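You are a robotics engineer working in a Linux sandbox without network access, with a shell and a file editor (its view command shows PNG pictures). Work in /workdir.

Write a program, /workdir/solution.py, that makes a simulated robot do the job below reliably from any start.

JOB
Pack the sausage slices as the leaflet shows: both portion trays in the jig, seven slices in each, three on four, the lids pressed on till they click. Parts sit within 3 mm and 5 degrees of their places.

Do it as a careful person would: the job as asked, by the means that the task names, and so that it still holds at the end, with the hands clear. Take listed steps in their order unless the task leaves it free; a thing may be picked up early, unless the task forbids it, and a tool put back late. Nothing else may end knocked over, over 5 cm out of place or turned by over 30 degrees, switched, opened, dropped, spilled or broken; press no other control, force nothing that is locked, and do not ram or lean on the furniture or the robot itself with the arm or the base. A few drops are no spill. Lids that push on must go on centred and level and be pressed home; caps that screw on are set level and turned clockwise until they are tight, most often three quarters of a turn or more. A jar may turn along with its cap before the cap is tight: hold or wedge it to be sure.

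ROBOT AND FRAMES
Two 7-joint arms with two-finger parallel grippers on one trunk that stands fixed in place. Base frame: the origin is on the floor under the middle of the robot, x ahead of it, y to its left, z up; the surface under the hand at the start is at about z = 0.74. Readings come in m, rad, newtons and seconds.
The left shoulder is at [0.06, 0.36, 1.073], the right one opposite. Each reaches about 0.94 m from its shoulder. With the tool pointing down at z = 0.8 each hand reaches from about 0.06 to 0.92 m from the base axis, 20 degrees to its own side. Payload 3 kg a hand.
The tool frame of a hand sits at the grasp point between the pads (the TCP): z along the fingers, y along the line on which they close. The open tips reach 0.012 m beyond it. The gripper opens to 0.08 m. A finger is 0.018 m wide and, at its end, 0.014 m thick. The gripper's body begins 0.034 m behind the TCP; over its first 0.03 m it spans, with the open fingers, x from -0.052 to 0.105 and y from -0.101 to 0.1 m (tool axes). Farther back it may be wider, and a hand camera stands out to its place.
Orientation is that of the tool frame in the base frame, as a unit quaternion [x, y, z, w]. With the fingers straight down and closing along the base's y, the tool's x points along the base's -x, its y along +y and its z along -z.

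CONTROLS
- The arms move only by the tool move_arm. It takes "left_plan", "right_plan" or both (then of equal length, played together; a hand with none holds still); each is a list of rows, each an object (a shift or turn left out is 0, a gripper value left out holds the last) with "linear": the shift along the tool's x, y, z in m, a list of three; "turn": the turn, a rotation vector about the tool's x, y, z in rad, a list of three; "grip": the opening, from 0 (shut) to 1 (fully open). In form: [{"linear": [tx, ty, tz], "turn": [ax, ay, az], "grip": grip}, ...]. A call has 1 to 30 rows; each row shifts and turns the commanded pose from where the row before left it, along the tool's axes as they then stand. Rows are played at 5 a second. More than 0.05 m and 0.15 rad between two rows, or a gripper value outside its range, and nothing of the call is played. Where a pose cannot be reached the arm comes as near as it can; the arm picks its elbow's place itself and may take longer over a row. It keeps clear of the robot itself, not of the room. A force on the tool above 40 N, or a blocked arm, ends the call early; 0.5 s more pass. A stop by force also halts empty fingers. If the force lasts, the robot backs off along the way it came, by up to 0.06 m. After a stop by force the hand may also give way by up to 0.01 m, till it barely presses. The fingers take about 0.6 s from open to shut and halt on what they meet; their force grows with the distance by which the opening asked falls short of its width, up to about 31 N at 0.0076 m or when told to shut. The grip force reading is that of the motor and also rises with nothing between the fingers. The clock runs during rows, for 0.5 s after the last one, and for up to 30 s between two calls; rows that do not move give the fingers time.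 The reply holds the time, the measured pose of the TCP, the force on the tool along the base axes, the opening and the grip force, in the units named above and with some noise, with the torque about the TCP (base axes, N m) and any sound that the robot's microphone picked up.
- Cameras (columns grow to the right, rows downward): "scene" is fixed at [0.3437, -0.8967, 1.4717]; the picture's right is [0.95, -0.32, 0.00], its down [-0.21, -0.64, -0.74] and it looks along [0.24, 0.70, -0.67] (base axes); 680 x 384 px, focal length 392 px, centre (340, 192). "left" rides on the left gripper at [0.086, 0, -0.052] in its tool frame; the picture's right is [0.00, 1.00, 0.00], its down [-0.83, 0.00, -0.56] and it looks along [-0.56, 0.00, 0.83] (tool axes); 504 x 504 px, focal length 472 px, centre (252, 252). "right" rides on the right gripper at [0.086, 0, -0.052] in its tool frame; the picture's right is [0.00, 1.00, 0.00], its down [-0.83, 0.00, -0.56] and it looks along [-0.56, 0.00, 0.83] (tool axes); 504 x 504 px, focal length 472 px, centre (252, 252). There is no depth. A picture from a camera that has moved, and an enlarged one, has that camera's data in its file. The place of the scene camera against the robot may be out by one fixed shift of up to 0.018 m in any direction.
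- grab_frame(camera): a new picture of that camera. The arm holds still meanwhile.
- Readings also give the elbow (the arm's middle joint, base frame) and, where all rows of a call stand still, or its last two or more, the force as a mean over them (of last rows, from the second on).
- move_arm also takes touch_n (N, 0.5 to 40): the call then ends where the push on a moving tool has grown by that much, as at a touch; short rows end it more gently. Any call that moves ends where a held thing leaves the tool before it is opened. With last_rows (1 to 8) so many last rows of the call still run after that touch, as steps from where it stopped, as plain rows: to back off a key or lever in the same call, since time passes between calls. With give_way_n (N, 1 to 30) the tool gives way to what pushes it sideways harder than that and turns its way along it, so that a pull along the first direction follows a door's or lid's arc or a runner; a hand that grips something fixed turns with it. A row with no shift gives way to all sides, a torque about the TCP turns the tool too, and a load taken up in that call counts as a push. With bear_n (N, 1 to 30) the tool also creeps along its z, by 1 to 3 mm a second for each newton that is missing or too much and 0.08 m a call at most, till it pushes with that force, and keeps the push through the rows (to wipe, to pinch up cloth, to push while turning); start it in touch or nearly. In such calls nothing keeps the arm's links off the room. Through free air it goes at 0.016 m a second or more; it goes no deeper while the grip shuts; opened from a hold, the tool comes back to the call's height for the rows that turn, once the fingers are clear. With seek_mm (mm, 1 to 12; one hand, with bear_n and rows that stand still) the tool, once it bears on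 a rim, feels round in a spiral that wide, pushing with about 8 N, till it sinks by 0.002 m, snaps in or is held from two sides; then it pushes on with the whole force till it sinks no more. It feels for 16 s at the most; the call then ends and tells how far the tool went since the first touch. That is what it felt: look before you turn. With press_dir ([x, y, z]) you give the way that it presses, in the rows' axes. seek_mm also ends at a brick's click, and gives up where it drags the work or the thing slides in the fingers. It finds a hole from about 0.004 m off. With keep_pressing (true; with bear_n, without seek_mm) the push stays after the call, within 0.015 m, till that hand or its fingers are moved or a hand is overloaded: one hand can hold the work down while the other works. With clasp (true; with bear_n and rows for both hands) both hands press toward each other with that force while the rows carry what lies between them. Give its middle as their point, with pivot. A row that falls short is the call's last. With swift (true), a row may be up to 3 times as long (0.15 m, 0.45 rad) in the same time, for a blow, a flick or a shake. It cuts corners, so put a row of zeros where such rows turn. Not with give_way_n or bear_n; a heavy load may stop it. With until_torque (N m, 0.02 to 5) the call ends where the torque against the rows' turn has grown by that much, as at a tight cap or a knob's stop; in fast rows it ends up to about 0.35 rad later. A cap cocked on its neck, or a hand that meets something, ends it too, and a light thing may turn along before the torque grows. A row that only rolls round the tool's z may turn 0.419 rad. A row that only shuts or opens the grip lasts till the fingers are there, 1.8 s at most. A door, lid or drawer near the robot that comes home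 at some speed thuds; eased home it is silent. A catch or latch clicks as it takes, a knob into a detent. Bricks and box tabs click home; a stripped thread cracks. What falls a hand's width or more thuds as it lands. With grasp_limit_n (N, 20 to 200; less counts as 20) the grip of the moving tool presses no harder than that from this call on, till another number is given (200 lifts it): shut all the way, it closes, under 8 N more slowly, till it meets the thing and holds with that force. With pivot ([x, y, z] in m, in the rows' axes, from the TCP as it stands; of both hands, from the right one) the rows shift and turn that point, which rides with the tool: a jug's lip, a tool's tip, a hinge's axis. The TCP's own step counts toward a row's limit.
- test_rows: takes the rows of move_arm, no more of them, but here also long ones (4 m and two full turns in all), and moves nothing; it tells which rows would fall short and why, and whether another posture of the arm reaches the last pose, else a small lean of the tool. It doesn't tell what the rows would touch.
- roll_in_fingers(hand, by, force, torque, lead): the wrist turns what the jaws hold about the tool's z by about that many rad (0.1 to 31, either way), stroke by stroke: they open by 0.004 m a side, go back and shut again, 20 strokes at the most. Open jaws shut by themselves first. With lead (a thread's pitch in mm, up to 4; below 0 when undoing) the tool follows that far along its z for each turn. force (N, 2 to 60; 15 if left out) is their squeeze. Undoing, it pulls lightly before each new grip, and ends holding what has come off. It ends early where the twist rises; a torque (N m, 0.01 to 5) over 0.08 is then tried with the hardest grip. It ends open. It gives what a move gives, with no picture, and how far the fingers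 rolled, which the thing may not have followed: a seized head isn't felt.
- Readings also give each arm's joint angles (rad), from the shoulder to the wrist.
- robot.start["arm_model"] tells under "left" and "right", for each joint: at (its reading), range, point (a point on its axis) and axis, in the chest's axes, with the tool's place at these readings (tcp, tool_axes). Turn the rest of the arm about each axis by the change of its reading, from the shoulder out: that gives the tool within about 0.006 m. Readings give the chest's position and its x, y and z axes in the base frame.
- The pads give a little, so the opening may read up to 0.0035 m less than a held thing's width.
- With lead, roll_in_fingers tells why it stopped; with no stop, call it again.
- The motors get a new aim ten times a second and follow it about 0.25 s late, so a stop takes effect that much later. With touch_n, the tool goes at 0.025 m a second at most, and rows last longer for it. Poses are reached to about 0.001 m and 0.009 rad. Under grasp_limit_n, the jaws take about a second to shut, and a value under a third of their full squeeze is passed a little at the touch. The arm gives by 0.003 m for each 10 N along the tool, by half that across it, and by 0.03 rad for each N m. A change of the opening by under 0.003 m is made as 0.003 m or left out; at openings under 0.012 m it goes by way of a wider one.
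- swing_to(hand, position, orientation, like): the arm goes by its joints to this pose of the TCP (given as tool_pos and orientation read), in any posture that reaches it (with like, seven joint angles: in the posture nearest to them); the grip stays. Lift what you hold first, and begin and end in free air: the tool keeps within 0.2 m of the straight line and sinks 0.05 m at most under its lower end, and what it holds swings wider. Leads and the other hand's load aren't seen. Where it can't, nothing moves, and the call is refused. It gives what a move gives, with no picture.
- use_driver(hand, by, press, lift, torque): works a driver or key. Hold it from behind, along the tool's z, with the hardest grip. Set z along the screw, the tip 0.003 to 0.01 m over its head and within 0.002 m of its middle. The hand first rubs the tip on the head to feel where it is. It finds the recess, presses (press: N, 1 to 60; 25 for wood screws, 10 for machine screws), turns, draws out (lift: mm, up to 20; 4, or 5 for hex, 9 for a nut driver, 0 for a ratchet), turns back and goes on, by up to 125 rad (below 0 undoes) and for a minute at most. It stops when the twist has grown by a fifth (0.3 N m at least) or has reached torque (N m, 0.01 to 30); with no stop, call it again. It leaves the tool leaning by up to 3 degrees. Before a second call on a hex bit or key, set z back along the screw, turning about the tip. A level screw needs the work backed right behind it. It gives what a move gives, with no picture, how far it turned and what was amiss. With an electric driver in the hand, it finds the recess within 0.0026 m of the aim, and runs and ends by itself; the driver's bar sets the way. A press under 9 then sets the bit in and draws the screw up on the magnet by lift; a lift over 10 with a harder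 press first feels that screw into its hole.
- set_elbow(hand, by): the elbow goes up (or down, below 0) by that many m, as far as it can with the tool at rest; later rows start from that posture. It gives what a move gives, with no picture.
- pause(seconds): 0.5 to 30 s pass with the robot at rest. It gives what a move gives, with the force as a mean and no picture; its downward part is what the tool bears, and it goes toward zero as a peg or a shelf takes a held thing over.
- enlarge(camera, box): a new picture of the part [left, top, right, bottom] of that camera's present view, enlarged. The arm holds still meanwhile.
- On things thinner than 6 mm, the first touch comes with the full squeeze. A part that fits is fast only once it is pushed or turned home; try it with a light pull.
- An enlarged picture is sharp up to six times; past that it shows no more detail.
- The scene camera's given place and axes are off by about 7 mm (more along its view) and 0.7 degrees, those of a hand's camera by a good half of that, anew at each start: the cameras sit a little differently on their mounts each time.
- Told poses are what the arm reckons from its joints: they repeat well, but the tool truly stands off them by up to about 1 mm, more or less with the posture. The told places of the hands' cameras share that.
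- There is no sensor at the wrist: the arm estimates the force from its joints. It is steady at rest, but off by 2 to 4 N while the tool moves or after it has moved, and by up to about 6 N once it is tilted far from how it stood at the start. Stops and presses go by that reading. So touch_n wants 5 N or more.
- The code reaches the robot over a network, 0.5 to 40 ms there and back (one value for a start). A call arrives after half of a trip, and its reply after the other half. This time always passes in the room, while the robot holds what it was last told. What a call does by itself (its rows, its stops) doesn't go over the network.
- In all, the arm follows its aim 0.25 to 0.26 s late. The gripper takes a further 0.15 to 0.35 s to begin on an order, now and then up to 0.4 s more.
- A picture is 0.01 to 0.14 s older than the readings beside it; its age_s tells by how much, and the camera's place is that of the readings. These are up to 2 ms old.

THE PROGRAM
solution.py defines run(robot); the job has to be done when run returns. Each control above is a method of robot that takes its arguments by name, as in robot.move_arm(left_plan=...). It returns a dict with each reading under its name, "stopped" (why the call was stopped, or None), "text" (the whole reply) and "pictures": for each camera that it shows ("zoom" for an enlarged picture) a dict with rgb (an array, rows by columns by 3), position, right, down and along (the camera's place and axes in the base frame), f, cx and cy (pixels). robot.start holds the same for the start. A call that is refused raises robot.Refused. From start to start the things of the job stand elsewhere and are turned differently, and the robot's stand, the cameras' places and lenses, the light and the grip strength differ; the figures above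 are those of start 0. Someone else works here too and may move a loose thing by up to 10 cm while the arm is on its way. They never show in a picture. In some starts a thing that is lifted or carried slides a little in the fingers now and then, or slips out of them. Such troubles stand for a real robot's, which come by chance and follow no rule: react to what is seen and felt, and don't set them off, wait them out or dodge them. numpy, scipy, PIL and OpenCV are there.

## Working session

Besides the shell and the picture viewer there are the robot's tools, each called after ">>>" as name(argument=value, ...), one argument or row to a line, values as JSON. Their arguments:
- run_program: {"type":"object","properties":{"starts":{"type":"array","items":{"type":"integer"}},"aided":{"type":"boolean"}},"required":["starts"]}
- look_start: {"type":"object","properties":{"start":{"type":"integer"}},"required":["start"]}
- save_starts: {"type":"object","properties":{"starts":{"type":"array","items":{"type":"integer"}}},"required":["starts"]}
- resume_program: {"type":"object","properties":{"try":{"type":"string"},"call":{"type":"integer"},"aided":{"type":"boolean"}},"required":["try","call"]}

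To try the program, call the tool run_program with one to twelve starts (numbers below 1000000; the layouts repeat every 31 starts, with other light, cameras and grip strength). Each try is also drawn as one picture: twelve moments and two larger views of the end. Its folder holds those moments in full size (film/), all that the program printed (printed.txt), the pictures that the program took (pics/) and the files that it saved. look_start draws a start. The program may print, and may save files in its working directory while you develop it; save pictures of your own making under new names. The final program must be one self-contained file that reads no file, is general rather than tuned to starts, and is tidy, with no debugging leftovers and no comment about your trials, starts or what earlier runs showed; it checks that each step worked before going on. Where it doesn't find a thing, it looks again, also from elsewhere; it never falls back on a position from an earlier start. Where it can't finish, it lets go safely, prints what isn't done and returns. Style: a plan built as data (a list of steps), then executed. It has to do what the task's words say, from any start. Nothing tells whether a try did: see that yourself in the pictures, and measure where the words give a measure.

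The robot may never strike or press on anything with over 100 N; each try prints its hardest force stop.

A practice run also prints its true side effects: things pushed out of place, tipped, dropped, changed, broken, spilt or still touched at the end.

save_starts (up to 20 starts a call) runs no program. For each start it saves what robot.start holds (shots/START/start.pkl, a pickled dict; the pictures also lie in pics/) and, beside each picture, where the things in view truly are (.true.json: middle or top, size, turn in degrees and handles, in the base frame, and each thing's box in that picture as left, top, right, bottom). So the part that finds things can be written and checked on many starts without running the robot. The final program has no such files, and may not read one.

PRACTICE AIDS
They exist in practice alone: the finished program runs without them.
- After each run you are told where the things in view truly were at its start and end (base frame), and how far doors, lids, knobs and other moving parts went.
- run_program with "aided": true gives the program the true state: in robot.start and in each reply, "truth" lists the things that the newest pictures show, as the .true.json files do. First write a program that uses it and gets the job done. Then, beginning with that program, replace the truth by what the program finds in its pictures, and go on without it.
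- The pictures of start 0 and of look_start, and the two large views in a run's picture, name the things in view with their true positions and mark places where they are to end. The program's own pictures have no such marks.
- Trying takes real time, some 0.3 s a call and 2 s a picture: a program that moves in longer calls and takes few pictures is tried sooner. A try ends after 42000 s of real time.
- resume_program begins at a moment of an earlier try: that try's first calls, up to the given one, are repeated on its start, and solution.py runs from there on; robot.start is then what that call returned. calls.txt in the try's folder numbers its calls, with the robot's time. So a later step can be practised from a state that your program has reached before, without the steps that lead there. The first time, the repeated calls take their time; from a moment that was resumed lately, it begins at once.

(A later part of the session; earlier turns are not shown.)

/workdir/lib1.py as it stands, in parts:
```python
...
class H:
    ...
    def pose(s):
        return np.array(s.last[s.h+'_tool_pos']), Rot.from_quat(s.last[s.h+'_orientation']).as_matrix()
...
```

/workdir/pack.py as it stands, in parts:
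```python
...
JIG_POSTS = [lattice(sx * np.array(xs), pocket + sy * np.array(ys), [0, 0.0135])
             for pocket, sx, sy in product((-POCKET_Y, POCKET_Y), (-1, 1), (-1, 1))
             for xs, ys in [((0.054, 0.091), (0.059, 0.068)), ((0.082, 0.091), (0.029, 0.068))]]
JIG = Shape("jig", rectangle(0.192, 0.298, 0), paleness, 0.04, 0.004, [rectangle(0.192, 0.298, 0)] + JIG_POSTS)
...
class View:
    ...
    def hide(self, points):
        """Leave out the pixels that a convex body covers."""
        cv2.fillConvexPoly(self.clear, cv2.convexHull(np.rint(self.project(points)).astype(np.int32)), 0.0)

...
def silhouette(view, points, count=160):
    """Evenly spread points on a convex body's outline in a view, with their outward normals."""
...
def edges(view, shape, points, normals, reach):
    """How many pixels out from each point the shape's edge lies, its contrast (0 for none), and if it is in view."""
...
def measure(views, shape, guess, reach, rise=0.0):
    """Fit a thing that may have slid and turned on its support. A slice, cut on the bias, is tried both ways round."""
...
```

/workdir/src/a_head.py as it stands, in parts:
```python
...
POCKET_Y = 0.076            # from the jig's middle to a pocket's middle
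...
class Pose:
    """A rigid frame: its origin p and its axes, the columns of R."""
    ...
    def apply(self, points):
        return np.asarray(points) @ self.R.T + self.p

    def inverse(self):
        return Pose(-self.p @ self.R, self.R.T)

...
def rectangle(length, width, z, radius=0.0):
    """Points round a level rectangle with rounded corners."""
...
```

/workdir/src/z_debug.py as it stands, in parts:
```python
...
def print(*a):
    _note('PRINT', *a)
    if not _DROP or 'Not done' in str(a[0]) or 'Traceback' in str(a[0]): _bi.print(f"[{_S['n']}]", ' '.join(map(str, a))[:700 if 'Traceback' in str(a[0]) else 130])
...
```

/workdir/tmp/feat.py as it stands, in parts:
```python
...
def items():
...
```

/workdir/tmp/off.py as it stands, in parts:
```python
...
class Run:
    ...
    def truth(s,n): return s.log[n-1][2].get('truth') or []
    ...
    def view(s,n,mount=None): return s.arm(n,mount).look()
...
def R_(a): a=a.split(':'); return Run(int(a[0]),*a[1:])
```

```bash
cd /workdir && for s in 31 32 33 34 35 36; do echo == $s $(grep -c 'heard: snap' runs/031_start$s/notes.txt) snaps $(grep -c DRAG runs/031_start$s/notes.txt) drags $(grep -c SHIFT runs/031_start$s/notes.txt) shifts; awk '/centre_pack/{f=1} f' runs/031_start$s/notes.txt | grep 'measure jig' | cut -c24-100 | tr '\n' ';'; echo; done; cd tmp; python3 fin.py 31:31 31:32 31:33 31:34 31:35 31:36 | grep -o 'jig est.*true\|tray \[[^]]*\]\|max rel.*' | paste - - - - -; ls ../runs/031_start31
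```

```text
== 31 2 snaps 10 drags 2 shifts
moved [-0.2, 0.2, -0.0] 0.0 seen 0.35 sup 1.00 ;moved [-0.6, -0.7, -0.0] -0.1 seen 0.36 sup 1.00 ;moved [-0.0, -0.1, 0.0] 0.1 seen 0.26 sup 1.00 ;moved [0.5, 0.1, -0.0] 0.1 seen 0.27 sup 1.00 ;
== 32 2 snaps 9 drags 1 shifts
moved [0.3, 0.4, -0.0] -0.0 seen 0.27 sup 1.00 ;moved [0.1, 0.1, -0.0] -0.0 seen 0.26 sup 1.00 ;moved [1.1, -0.6, -0.0] 0.0 seen 0.25 sup 1.00 ;
== 33 2 snaps 9 drags 0 shifts
moved [0.7, 0.9, -0.0] -0.1 seen 0.26 sup 1.00 ;moved [1.6, -0.2, -0.0] 0.1 seen 0.28 sup 1.00 ;
== 34 2 snaps 9 drags 4 shifts
moved [0.2, 0.7, -0.0] -0.0 seen 0.26 sup 1.00 ;moved [-0.2, 0.5, -0.0] -0.0 seen 0.28 sup 1.00 ;moved [-0.2, 0.5, -0.0] -0.0 seen 0.26 sup 1.00 ;moved [0.9, 0.0, -0.0] 0.1 seen 0.26 sup 1.00 ;moved [0.6, -0.2, -0.0] 0.1 seen 0.27 sup 1.00 ;moved [0.4, -0.1, -0.0] 0.1 seen 0.27 sup 1.00 ;
== 35 2 snaps 11 drags 0 shifts
moved [0.3, -0.0, -0.0] 0.0 seen 0.26 sup 1.00 ;moved [0.5, -0.2, -0.0] 0.0 seen 0.27 sup 1.00 ;
== 36 2 snaps 12 drags 0 shifts
moved [0.9, 0.7, -0.0] -0.1 seen 0.25 sup 1.00 ;moved [0.2, -0.3, -0.0] 0.1 seen 0.27 sup 1.00 ;
jig est [581.8 -79.  744.7] 0.08 true	tray [0.1 1. ]	max rel 1.3 abs 2.2	tray [-0.7 -1. ]	max rel 1.3 abs 2.0
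jig est [ 630.8 -128.8  744. ] 0.24 true	tray [ 0.9 -0.2]	max rel 2.1 abs 2.1	tray [ 1.5 -0.2]	max rel 2.1 abs 3.0
jig est [ 631.3 -129.2  744.5] 0.23 true	tray [0.4 1.2]	max rel 1.2 abs 1.5	tray [ 1.  -0.8]	max rel 1.2 abs 1.7
jig est [ 581.5 -128.1  745.1] 0.34 true	tray [0.  0.1]	max rel 1.5 abs 1.5	tray [-0.1 -0.9]	max rel 1.3 abs 2.0
jig est [ 580.8 -128.5  744.3] 0.36 true	tray [0.8 0.5]	max rel 1.3 abs 1.6	tray [ 1.7 -0.5]	max rel 2.0 abs 3.2
jig est [630.  -28.2 744.7] 0.46 true	tray [1.4 0.2]	max rel 2.1 abs 2.2	tray [ 2.6 -1.8]	max rel 2.1 abs 3.3
calls.txt
film
film.png
log.pkl
notes.txt
pics
printed.txt
solution.py
strays.pkl
```

View /workdir/runs/031_start31/film.png

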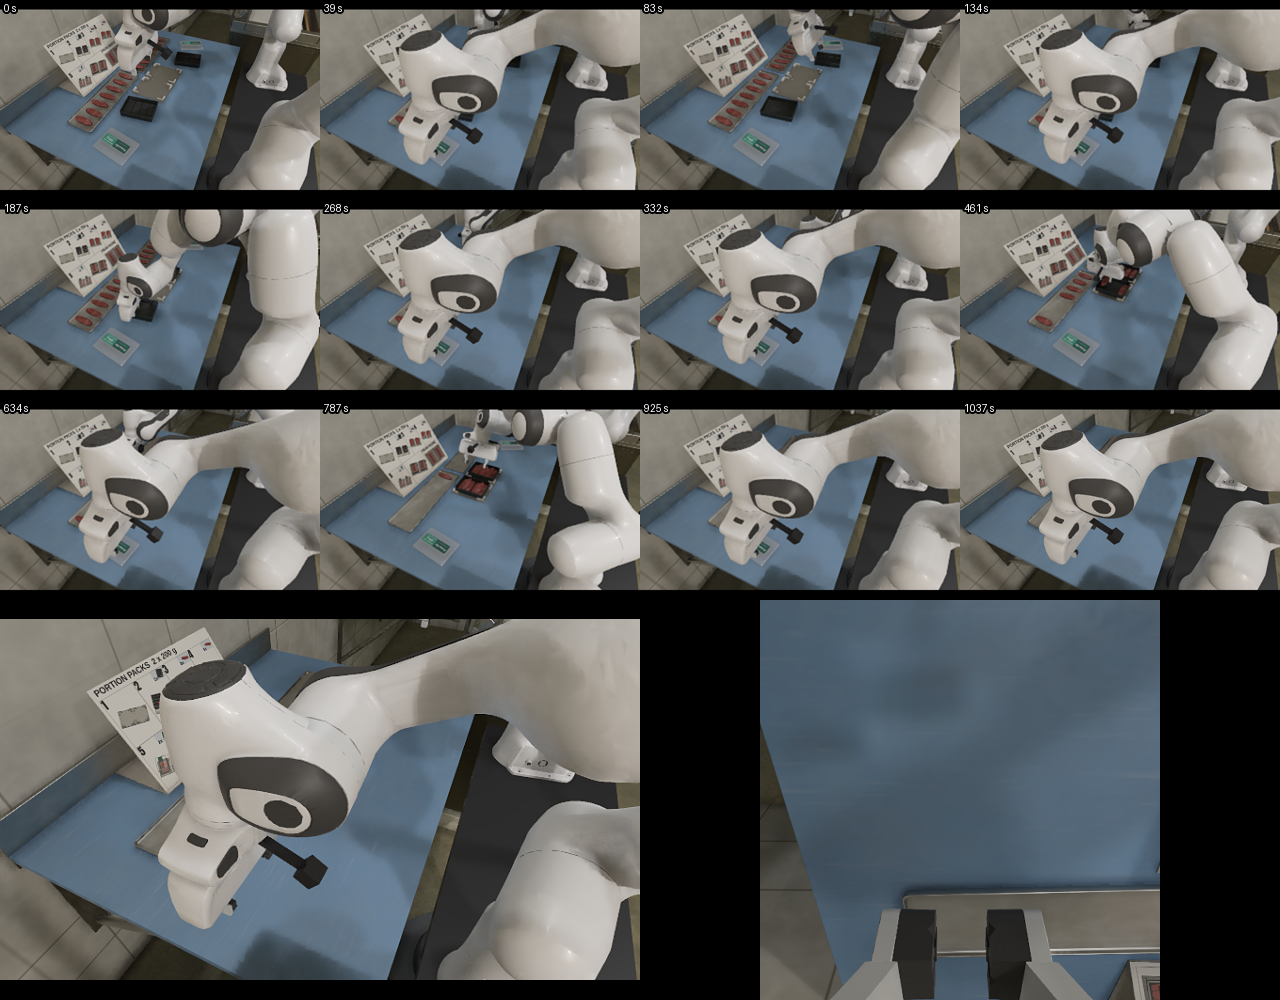

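```bash
cd /workdir/tmp && cat > stat.py <<'EOF'
from off import *
rows=[];trays=[]
for d in sorted(glob.glob('/workdir/runs/02[89]_*')+glob.glob('/workdir/runs/03*')):
    b=d.split('/')[-1]; run=f"{int(b[:3])}:{b.split('start')[1]}"
    try:
        r=R_(run); T=next(r.truth(n) for n in range(len(r.log),0,-1) if sum('slice' in t['name'] and 'sheet' not in t['name'] for t in r.truth(n))==14)
    except Exception: continue
    if any(t['centre'][0]>0.72 for t in T): continue
    J=r.jig['right'].p; c=np.array([0.582+0.05*round((J[0]-0.582)/0.05),-0.0787+0.05*round((J[1]+0.0787)/0.05)])
    for sg in (-1,1):
        seat=c+[0,sg*0.076]; tr=min((t for t in T if t['name']=='portion tray'),key=lambda t:np.linalg.norm(np.array(t['centre'][:2])-seat)); tp=np.array(tr['centre'][:2])
        closed=int(b[:3])>28
        if closed: trays.append([sg,*(tp-seat)*1000])
        for t in T:
            if 'slice' in t['name'] and np.linalg.norm(np.array(t['centre'][:2])-tp)<0.08:
                e=np.array(t['centre'][:2])-tp; k=round(e[0]/0.01925); e[0]-=k*0.01925
                rows.append([sg,k,*e*1000,*(e+tp-seat)*1000,closed])
A=np.array(rows); B=np.array(trays)
for sg in (-1,1):
    print('side',sg,'tray',B[B[:,0]==sg,1:].mean(0),B[B[:,0]==sg,1:].std(0))
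    for k in range(-3,4):
        m=(A[:,0]==sg)&(A[:,1]==k); print('  ',k,m.sum(),'rel mean',np.round(A[m,2:4].mean(0),2),'sd',np.round(A[m,2:4].std(0),2))
print('rel',np.sort(np.hypot(A[:,2],A[:,3]))[-12:]); C=A[A[:,6]==1]; print('abs',np.sort(np.hypot(C[:,4],C[:,5]))[-12:],len(C))
EOF
mv stat.py endstat.py; python3 endstat.py
```

```text
side -1 tray [-0.0833  0.5333] [0.2764 0.3727]
   -3 16 rel mean [ 0.44 -0.13] sd [0.46 0.99]
   -2 16 rel mean [0.13 0.44] sd [0.6 0.7]
   -1 16 rel mean [0.19 0.31] sd [0.66 0.77]
   0 16 rel mean [0.06 0.19] sd [0.56 0.63]
   1 16 rel mean [-0.06  0.19] sd [0.53 0.73]
   2 16 rel mean [-0.19 -0.  ] sd [0.68 0.79]
   3 16 rel mean [-0.31 -0.13] sd [0.61 1.05]
side 1 tray [-0.5833 -0.6333] [0.7592 0.4714]
   -3 16 rel mean [0.5  0.31] sd [0.56 0.92]
   -2 16 rel mean [0.44 0.12] sd [0.43 0.7 ]
   -1 16 rel mean [0.44 0.  ] sd [0.53 0.71]
   0 16 rel mean [-0.13  0.31] sd [0.6  0.58]
   1 16 rel mean [ 0.   -0.06] sd [0.56 0.9 ]
   2 16 rel mean [-0.19  0.  ] sd [0.46 0.5 ]
   3 16 rel mean [-0.25  0.19] sd [0.5  0.81]
rel [2.0156 2.0156 2.0156 2.0156 2.0156 2.0156 2.0616 2.0616 2.136  2.136  2.136  2.136 ]
abs [1.8581 2.1101 2.119  2.2699 2.3135 2.3135 2.3135 2.3537 2.3537 2.3564 2.4398 2.7663] 168
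```

```bash
cd /workdir/tmp && cat > t1.py <<'EOF'
from off import *
import re
for run in ('31:31','31:32','31:33','31:34','31:35','31:36'):
    r=R_(run); J=r.jig['right']; o=run
    i0=next(i for i,l in enumerate(r.notes) if 'centre_pack' in l)
    groups={'end':[int(l[1:5]) for l in r.notes[i0:] if 'measure jig' in l],'cal':[n for n in r.file if 9<n<=46]}
    for g,ns in groups.items():
        X=[];Y=[]
        for n in ns:
            v=r.view(n)
            for post in JIG_POSTS: v.hide(J.apply(post))
            if g=='end':
                for sg in (-1,1): v.hide((J@Pose([0,sg*POCKET_Y,0])).apply(np.r_[rectangle(0.16, 0.114, 0), rectangle(0.168, 0.122, 0.036)]))
            f=measure([v],JIG,J,0.005); P,N=silhouette(v,f.pose.apply(JIG.outline)); off,c,seen,span,sc=edges(v,JIG,P,N,0.0015)
            L=f.pose.inverse().apply(P); mm=off/sc*1000; ok=(c>0)&seen
            for k,acc,h in ((0,X,0.0959),(1,Y,0.1489)):
                a,b=ok&(L[:,k]>h),ok&(L[:,k]<-h)
                if a.sum()>1 and b.sum()>1: acc.append((np.median(mm[a])+np.median(mm[b]))/2)
        o+=f" | {g} x {np.round(np.mean(X),2)} ({len(X)}) y {np.round(np.mean(Y),2) if Y else None} ({len(Y)})"
    print(o)
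EOF
python3 t1.py; cat ../start0/pics/000_scene.json | head -c 600; ls ../shots | head -30; python3 - <<'EOF'
import json,glob
for f in glob.glob('/workdir/shots/0/pics/*scene.true.json')+glob.glob('/workdir/shots/0/*scene.true.json'):
    d=json.load(open(f)); print([ (t['name'],t.get('centre')) for t in (d if isinstance(d,list) else d.get('things',d)) if 'slice' not in t['name']])
EOF
```

```text
31:31 | end x -0.03 (4) y None (0) | cal x -0.07 (15) y 0.02 (8)
31:32 | end x -0.29 (3) y None (0) | cal x -0.03 (15) y 0.05 (7)
31:33 | end x -0.14 (2) y None (0) | cal x -0.03 (15) y -0.02 (8)
31:34 | end x -0.2 (6) y None (0) | cal x -0.02 (15) y -0.04 (8)
31:35 | end x -0.09 (2) y None (0) | cal x -0.05 (15) y 0.11 (7)
31:36 | end x -0.17 (2) y None (0) | cal x 0.0 (15) y 0.02 (6)
{"position": [0.3437, -0.8967, 1.4717], "right": [0.9475, -0.3196, 0.0], "down": [-0.2148, -0.6369, -0.7404], "along": [0.2366, 0.7016, -0.6722], "f": 392.0, "cx": 340.0, "cy": 192.0, "age_s": 0.027}0
1
10
11
12
13
14
15
16
17
18
19
2
3
4
5
6
7
8
9
[('portion tray', [0.572, 0.163, 0.756]), ('portion tray', [0.496, -0.341, 0.756])]
```

```bash
cd /workdir && ls && cat build.sh && wc -l src/*.py && cat src/a_head.py src/b_vision.py
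```

```text
build.sh
lib0.py
lib1.py
old
pack.py
pics
runs
shots
solution.py
src
start0
tmp
#!/bin/bash
cd /workdir; cat src/[a-e]_*.py > pack.py
if [ "$1" = clean ]; then cp pack.py solution.py; else cat pack.py src/z_debug.py > solution.py; fi
python3 -c "import ast;ast.parse(open('/workdir/solution.py').read())" && python3 -c "exec(open('/workdir/solution.py').read())" && wc -l pack.py
  186 src/a_head.py
  236 src/b_vision.py
  198 src/c_arm.py
  292 src/d_handle.py
  439 src/e_job.py
  118 src/z_debug.py
 1469 total
"""Pack fourteen sausage slices into two lidded portion trays, as the leaflet shows.

Everything is found with the two hand cameras, by fitting the outlines of known shapes.
Lengths are in m and angles in rad; poses are in the base frame unless said otherwise.
"""
import re
from collections import Counter, namedtuple
from contextlib import suppress
from itertools import product

import cv2
import numpy as np
from scipy.ndimage import maximum_filter
from scipy.optimize import linprog
from scipy.spatial import Delaunay
from scipy.spatial.transform import Rotation

# The robot.
SHOULDER = {"left": np.array([0.06, 0.36, 1.073]), "right": np.array([0.06, -0.36, 1.073])}
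SIGN = {"left": 1, "right": -1}
FULL_OPENING = 0.08
NARROW_OPENING = 0.014      # for touching and pushing with the finger tips
TIP = 0.012                 # how far the finger tips reach beyond the TCP
FINGER = 0.0144             # thickness of a finger's end
FINGER_WIDTH = 0.018

# The workplace.
NOMINAL_TABLE = 0.74
WORK_AREA = np.array([[0.25, -0.80], [1.0, 0.70]])
PLATE = 0.004               # thickness of the jig's plate, of a tray's floor and of a steel sheet
POCKET_Y = 0.076            # from the jig's middle to a pocket's middle
TRAY_HEIGHT = 0.032
RIB_HEIGHT = 0.0045
SLICE_WIDTH, SLICE_THICKNESS = 0.034, 0.010
LID_HEIGHT = 0.022          # from the skirt's foot to the label
LID_HOME = 0.048            # from the tray's foot to the label of a lid that is pressed home
PITCH = 0.0385              # from slice to slice along a tray


class Trouble(Exception):
    """An action went wrong in a way that another attempt may mend."""


# ---------------------------------------------------------------- geometry

def rot(vector):
    return Rotation.from_rotvec(vector).as_matrix()


def rotvec(matrix):
    return Rotation.from_matrix(matrix).as_rotvec()


def wrap(angle, period=2 * np.pi):
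    return (angle + period / 2) % period - period / 2


class Pose:
    """A rigid frame: its origin p and its axes, the columns of R."""

    def __init__(self, p, R=np.eye(3)):
        self.p, self.R = np.array(p, float), R

    @staticmethod
    def of(p, yaw=0.0, tilt=0.0, roll=0.0):
        """A frame turned by yaw about the vertical, then by roll about its x, then by tilt about its y."""
        return Pose(p, Rotation.from_euler("ZXY", [yaw, roll, tilt]).as_matrix())

    def __matmul__(self, other):
        return Pose(self.apply(other.p), self.R @ other.R)

    def apply(self, points):
        return np.asarray(points) @ self.R.T + self.p

    def inverse(self):
        return Pose(-self.p @ self.R, self.R.T)

    def nudged(self, change):
        """The pose after a shift and a turn (six numbers) in its own axes."""
        return self @ Pose(change[:3], rot(change[3:]))

    def shifted(self, x=0.0, y=0.0, z=0.0):
        return Pose(self.p + [x, y, z], self.R)

    def at(self, z):
        return Pose([*self.p[:2], z], self.R)

    def levelled(self):
        return Pose.of(self.p, self.yaw)

    def both_ways(self):
        return self, self @ Pose.of([0, 0, 0], np.pi)

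    def distance(self, other):
        return np.linalg.norm(self.p[:2] - other.p[:2])

    @property
    def z(self):
        return self.p[2]

    @property
    def yaw(self):
        return np.arctan2(-self.R[0, 1], self.R[1, 1])

    @property
    def tilt(self):
        return np.arctan2(-self.R[2, 0], self.R[2, 2])

    @property
    def roll(self):
        return np.arcsin(np.clip(self.R[2, 1], -1, 1))

    @property
    def lean(self):
        return np.arccos(min(1.0, abs(self.R[2, 2])))


def lattice(xs, ys, zs):
    return np.array(list(product(xs, ys, zs)), float)


def cross(x, y):
    return [(0, 0, 0), (x, 0, 0), (-x, 0, 0), (0, y, 0), (0, -y, 0)]


def rectangle(length, width, z, radius=0.0):
    """Points round a level rectangle with rounded corners."""
    points = []
    for quarter, (sx, sy) in enumerate([(1, 1), (-1, 1), (-1, -1), (1, -1)]):
        for angle in np.linspace(quarter, quarter + 1, 5 if radius else 1) * np.pi / 2:
            points.append([sx * (length / 2 - radius) + radius * np.cos(angle),
                           sy * (width / 2 - radius) + radius * np.sin(angle), z])
    return np.array(points)


def oval(half_length, half_width, x, z):
    """Points round one face of a slice: an ellipse with the slight bulges that a sausage has."""
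    t = np.linspace(0, 2 * np.pi, 64, endpoint=False)
    bulge = 1 - 0.008 * np.sin(2 * t) + 0.004 * np.sin(3 * t) - 0.028 * np.cos(4 * t - 0.53) - 0.008 * np.cos(5 * t)
    return np.c_[x + half_length * bulge * np.cos(t), half_width * bulge * np.sin(t), z + 0 * t]


def filled(outline):
    """Points all over the level figure with this outline."""
    low, high = outline.min(0), outline.max(0)
    points = lattice(np.arange(low[0], high[0], 0.0025), np.arange(low[1], high[1], 0.0025), [low[2]])
    return points[Delaunay(outline[:, :2]).find_simplex(points[:, :2]) >= 0]


def basin(length, width, height, wall):
    """The top faces of the floor and the four walls of an open box."""
    return ([rectangle(length, width, PLATE)]
            + [rectangle(wall, width, height) + [sign * (length - wall) / 2, 0, 0] for sign in (-1, 1)]
            + [rectangle(length, wall, height) + [0, sign * (width - wall) / 2, 0] for sign in (-1, 1)])


class Relief:
    """The height of what stands on the table, made from convex bodies."""

    CELL = 0.001

    def __init__(self, table, bodies):
        heights = np.full(self.cells(WORK_AREA[1]) + 1, table, np.float32)
        for body in sorted(bodies, key=lambda body: body[:, 2].max()):
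            cv2.fillConvexPoly(heights, cv2.convexHull(self.cells(body)[:, ::-1]), body[:, 2].max())
        self.heights = cv2.dilate(heights, np.ones((3, 3), np.uint8))

    def cells(self, points):
        return np.rint((np.clip(points[..., :2], *WORK_AREA) - WORK_AREA[0]) / self.CELL).astype(np.int32)

    def under(self, points):
        return self.heights[tuple(np.moveaxis(self.cells(points), -1, 0))]

    def gaps(self, points):
        return points[..., 2] - self.under(points)

    def rest(self, pose, sole):
        """How a thing with this flat sole comes to lie where it is: with its middle as low as can be."""
        points = pose.apply(sole)
        plan = (points - pose.p) @ pose.levelled().R[:, :2]
        z, *slopes = linprog([1, 0, 0], -np.c_[np.ones(len(plan)), plan], -self.under(points),
                             bounds=[(None, None), (-2, 2), (-2, 2)]).x
        z -= sole[0, 2] * np.linalg.norm([1, *slopes])
        return Pose.of([*pose.p[:2], z], pose.yaw, -np.arctan(slopes[0]), np.arctan(slopes[1]))


# ---------------------------------------------------------------- vision

def paleness(r, g, b):
    return (r - b) / (r + b + 60)


def blackness(r, g, b):
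    return (0.3 * r - b) / 150


def redness(r, g, b):
    return (r - g) / (r + g + 150)


def greenness(r, g, b):
    return (g - r) / 100


# outline: points whose hull is what a camera sees of the thing; feature: a colour measure that is higher on it
# than round it, by contrast at the least; cell: the grid of the coarse search; bodies: what fingers can run into;
# sole: the points on which it stands.
Shape = namedtuple("Shape", "name outline feature contrast cell bodies sole", defaults=(None,))

JIG_POSTS = [lattice(sx * np.array(xs), pocket + sy * np.array(ys), [0, 0.0135])
             for pocket, sx, sy in product((-POCKET_Y, POCKET_Y), (-1, 1), (-1, 1))
             for xs, ys in [((0.054, 0.091), (0.059, 0.068)), ((0.082, 0.091), (0.029, 0.068))]]
JIG = Shape("jig", rectangle(0.192, 0.298, 0), paleness, 0.04, 0.004, [rectangle(0.192, 0.298, 0)] + JIG_POSTS)
SHEET = Shape("sheet", rectangle(0.140, 0.452, 0.012), paleness, 0.04, 0.004, basin(0.140, 0.452, 0.012, 0.005))
TRAY = Shape("tray", rectangle(0.1615, 0.115, TRAY_HEIGHT, 0.007), blackness, 0.04, 0.003,
             basin(0.160, 0.114, TRAY_HEIGHT, 0.003)
             + [rectangle(0.003, 0.108, PLATE + RIB_HEIGHT) + [x, 0, 0] for x in (-PITCH, 0, PITCH)],
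             filled(rectangle(0.152, 0.106, 0)))
SLICE = Shape("slice", np.r_[oval(0.0476, 0.0168, 0.0027, 0.005), oval(0.0477, 0.0163, -0.0019, -0.002)],
              redness, 0.014, 0.002, [oval(0.047, SLICE_WIDTH / 2, 0, SLICE_THICKNESS / 2)],
              filled(oval(0.043, 0.013, -0.002, -SLICE_THICKNESS / 2)))
LID = Shape("lid", rectangle(0.1292, 0.0401, 0.0023), greenness, 0.05, 0.0025,
            [rectangle(0.168, 0.122, -0.012), rectangle(0.130, 0.043, 0)],
            filled(rectangle(0.162, 0.116, -LID_HEIGHT)))


class View:
    """A picture with its camera's pose and a mask of the pixels that may be used."""

    def __init__(self, picture, base, mount):
        axes = np.c_[picture["right"], picture["down"], picture["along"]]
        self.told = base @ Pose(picture["position"], rot(rotvec(axes)))
        self.camera = self.told.nudged(mount)
        self.f = picture["f"]
        self.centre = np.array([picture["cx"], picture["cy"]]) - 0.5
        self.rgb = cv2.GaussianBlur(np.asarray(picture["rgb"], np.float32), (0, 0), 0.8)
        self.clear = np.ones(self.rgb.shape[:2], np.float32)
        self.features = {}

    def local(self, points):
        return (points - self.camera.p) @ self.camera.R

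    def project(self, points):
        local = self.local(points)
        return self.f * local[..., :2] / np.maximum(local[..., 2:], 0.005) + self.centre

    def hide(self, points):
        """Leave out the pixels that a convex body covers."""
        cv2.fillConvexPoly(self.clear, cv2.convexHull(np.rint(self.project(points)).astype(np.int32)), 0.0)

    def sample(self, feature, pixels):
        """The feature at these pixels, and which of them may be used."""
        if feature not in self.features:
            self.features[feature] = feature(*np.moveaxis(self.rgb, 2, 0))
        pixels = np.clip(pixels, -9, 9999).astype(np.float32)
        return (cv2.remap(self.features[feature], pixels, None, cv2.INTER_LINEAR),
                cv2.remap(self.clear, pixels, None, cv2.INTER_LINEAR) > 0.999)


def silhouette(view, points, count=160):
    """Evenly spread points on a convex body's outline in a view, with their outward normals."""
    pixels = view.project(points)
    first = cv2.convexHull(pixels.astype(np.float32), returnPoints=False)[:, 0]
    second = np.roll(first, -1)
    lengths = np.linalg.norm(points[second] - points[first], axis=1)
    ends = np.cumsum(lengths)
    along = (np.arange(count) + 0.5) / count * ends[-1]
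    k = np.searchsorted(ends, along)
    share = ((ends[k] - along) / lengths[k])[:, None]
    side = pixels[second[k]] - pixels[first[k]]
    normals = np.c_[side[:, 1], -side[:, 0]] / np.linalg.norm(side, axis=1, keepdims=True)
    return share * points[first[k]] + (1 - share) * points[second[k]], normals


def edges(view, shape, points, normals, reach):
    """How many pixels out from each point the shape's edge lies, its contrast (0 for none), and if it is in view."""
    scale = view.f / np.maximum(view.local(points)[:, 2], 0.005)
    step = np.maximum(reach * scale, 4.0) / 16
    gap = np.maximum(2 * step, 1.3)[:, None]
    offsets = np.arange(-16, 17) * step[:, None]
    pixels = view.project(points)[:, None]
    inner, inner_clear = view.sample(shape.feature, pixels + (offsets - gap)[..., None] * normals[:, None])
    outer, outer_clear = view.sample(shape.feature, pixels + (offsets + gap)[..., None] * normals[:, None])
    clear = inner_clear & outer_clear
    drop = np.where(clear, inner - outer, 0)
    peaks = drop[:, 1:-1] * ((drop[:, 1:-1] >= drop[:, :-2]) & (drop[:, 1:-1] >= drop[:, 2:]))
    rows, best = np.arange(len(points)), 1 + peaks.argmax(1)
    before, peak, after = (drop[rows, best + k] for k in (-1, 0, 1))
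    between = np.clip(0.5 * (before - after) / np.minimum(before - 2 * peak + after, -1e-9), -1, 1)
    seen, contrast = clear[:, 10:23].all(1), peaks[rows, best - 1]
    return (best - 16 + between) * step, contrast * seen * (contrast > shape.contrast), seen, step * 16, scale


class Fit(namedtuple("Fit", "pose seen support strength")):
    """A fitted pose, the share of its outline that was in view, the share of that on edges, and their strength."""

    def good(self, seen, support):
        return self.seen >= seen and self.support >= support


def fit(views, shape, guess, freedom, reach=0.008, mount=None):
    """Move a shape from a guessed pose till its outline lies on the edges in the views.

    freedom tells how far the guess may be out, for three shifts and three turns in the shape's axes.
    If a mount is given, this correction of the camera's pose is fitted too, in place.
    """
    spread = np.r_[freedom, [0.01] * 3 + [0.02] * 3 if mount is not None else [0] * 6] + 1e-7
    change = np.r_[np.zeros(6), mount if mount is not None else np.zeros(6)]
    for width in np.maximum(reach * 0.7 ** np.arange(10), 0.0015):
        pose = guess.nudged(change[:6])
        normal, target = np.diag(spread ** -2.0), -change * spread ** -2.0
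        total = in_view = on_edge = strength = 0
        for view in views:
            points, normals = silhouette(view, pose.apply(shape.outline))
            offset, contrast, seen, span, scale = edges(view, shape, points, normals, width)
            local = view.local(points)
            slope = np.c_[normals, -(normals * local[:, :2]).sum(1) / np.maximum(local[:, 2], 0.005)]
            slope *= scale[:, None]
            own = slope @ view.camera.R.T @ pose.R
            jacobian = np.c_[own, np.cross((points - pose.p) @ pose.R, own), -slope, np.cross(slope, local)]
            weight = (contrast > 0) / (1 + (3 * offset / span) ** 2) ** 2 / (0.5 * span) ** 2
            normal += jacobian.T @ (weight[:, None] * jacobian)
            target += jacobian.T @ (weight * offset)
            total, in_view = total + len(points), in_view + seen.sum()
            match = (contrast > 0) / (1 + (offset / np.maximum(2.0, 0.001 * scale)) ** 4)
            on_edge, strength = on_edge + match.sum(), strength + match @ np.sqrt(contrast)
        change += np.linalg.solve(normal, target)
        if mount is not None:
            mount[:] = change[6:]
            for view in views:
                view.camera = view.told.nudged(mount)
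    return Fit(guess.nudged(change[:6]), in_view / total, on_edge / max(in_view, 1), strength / total)


def best_fit(views, shape, guesses, freedom, reach, by="support"):
    return max((fit(views, shape, guess, freedom, reach) for guess in guesses), key=lambda result: getattr(result, by))


def measure(views, shape, guess, reach, rise=0.0):
    """Fit a thing that may have slid and turned on its support. A slice, cut on the bias, is tried both ways round."""
    freedom = [reach, reach, rise, 0, 0, 15 * reach]
    result = best_fit(views, shape, guess.both_ways() if shape is SLICE else [guess], freedom, reach)
    if shape is TRAY:       # Highlights give the rim a second edge inside the true one.
        steps = cross(0.0018, 0.0018) + [(0.0034, 0, 0), (-0.0034, 0, 0)]
        result = best_fit(views, shape, [result.pose @ Pose(step) for step in steps], freedom, 0.0015, "strength")
    return result


def likely_places(view, shape, z, count):
    """Coarse poses of a level shape at height z: where its plan best matches the view's edges, seen from above."""
    axes = [np.arange(low, high, shape.cell) for low, high in WORK_AREA.T]
    grid = np.stack(np.meshgrid(*axes, [z + shape.outline[:, 2].max()], indexing="ij"), -1)[:, :, 0]
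    values, clear = view.sample(shape.feature, view.project(grid))
    clear = cv2.erode((clear & (view.local(grid)[..., 2] > 0.02)).astype(np.uint8), np.ones((5, 5), np.uint8))
    if clear.sum() < 100:
        return []
    window = tuple(slice(index.min(), index.max() + 1) for index in np.nonzero(clear))
    slopes = np.array(np.gradient(cv2.GaussianBlur(values[window], (0, 0), 0.8)))
    slopes *= clear[window] / (np.hypot(*slopes) + shape.contrast / 2)
    radius = int(np.linalg.norm(shape.outline[:, :2], axis=1).max() / shape.cell) + 4
    yaws = np.radians(np.arange(-90, 90, 4))
    scores = np.zeros((len(yaws), *slopes[0].shape), np.float32)
    for score, yaw in zip(scores, yaws):
        plan = np.zeros((2 * radius + 1,) * 2, np.float32)
        corners = np.rint(Pose.of([0, 0, 0], yaw).apply(shape.outline)[:, 1::-1] / shape.cell) + radius
        cv2.fillConvexPoly(plan, cv2.convexHull(corners.astype(np.int32)), 1.0)
        normals = np.array(np.gradient(cv2.GaussianBlur(plan, (0, 0), 1.0)))
        for slope, normal in zip(slopes, normals / np.hypot(*normals).sum()):
            score += cv2.filter2D(slope, -1, normal, borderType=cv2.BORDER_CONSTANT)
    peaks = np.argwhere((scores == maximum_filter(scores, 9, mode=("wrap", "constant", "constant"))) & (scores > 0.15))
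    return [Pose.of([*grid[window][i, j, :2], z], yaws[k])
            for k, i, j in sorted(peaks, key=lambda peak: -scores[tuple(peak)])[:count]]


def search(view, shape, z, count, rise=0.0, seen=0.8):
    """The fits of the things of this shape that lie level at height z, give or take rise, mostly inside a view."""
    fits = [measure([view], shape, place, 4 * shape.cell, rise) for place in likely_places(view, shape, z, count)]
    return [result for result in fits if result.good(seen, 0.6)]


def distinct(fits, apart):
    """The best fit of each thing, the best first."""
    kept = []
    for result in sorted(fits, key=lambda result: -result.support * result.seen ** 0.25):
        if all(result.pose.distance(other.pose) > apart for other in kept):
            kept.append(result)
    return kept


def coincide(pose, other):
    return np.linalg.norm(pose.p - other.p) < 0.007 and abs(pose.R[:, 0] @ other.R[:, 0]) > 0.96


def find_stray(views, shape, z, known, relief):
    """The pose of a thing that lies anyhow, at height z or above, and isn't one of the known ones; or None."""
    def best(guesses):
        fits = [fit(views, shape, guess, freedom, 0.008) for guess in guesses]
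        return distinct([result for result in fits if -0.01 < result.pose.z - z < 0.06 and result.seen > 0.25
                         and not any(coincide(result.pose, pose) for pose in known)], 0.01)

    def along_sight(eye, pose, rise):
        return eye + (pose.p - eye) * (z + rise - eye[2]) / (pose.z - eye[2])

    freedom, rises = [0.015, 0.015, 0.015, 0.5, 0.3, 0.2], (0.0, 0.011, 0.022, 0.033)
    rolls = (0, -0.6, 0.6, -1.2, 1.2) if shape is SLICE else (0, -0.25, 0.25)
    leans = [(0, roll) for roll in rolls] + [(-0.3, 0), (0.3, 0)]
    places = [(view.camera.p, place) for view in views
              for place in likely_places(view, shape, z + 0.015, 16 if shape is SLICE else 4)]
    rough = best(Pose(along_sight(eye, place, rise), place.R) for eye, place in places for rise in rises)
    fine = best(Pose.of(along_sight(views[0].camera.p, result.pose, rise), result.pose.yaw, tilt, roll)
                for result in rough[:4] for rise in rises for tilt, roll in leans)
    if not fine:
        return None
    free = resting = best_fit(views, shape, fine[0].pose.both_ways(), freedom, 0.004)
    if not free.good(0.25, 0.63) or free.pose.apply(shape.sole)[:, 2].min() < relief.heights.min() - 0.009:
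        return None
    for _ in range(2):
        rests = [relief.rest(resting.pose @ Pose(step), shape.sole) for step in cross(0.002, 0.002)]
        resting = best_fit(views, shape, rests, [0.004, 0.004, 0.001, 0, 0, 0.05], 0.004)
    return resting.pose if resting.support > 0.8 * free.support else free.pose
```

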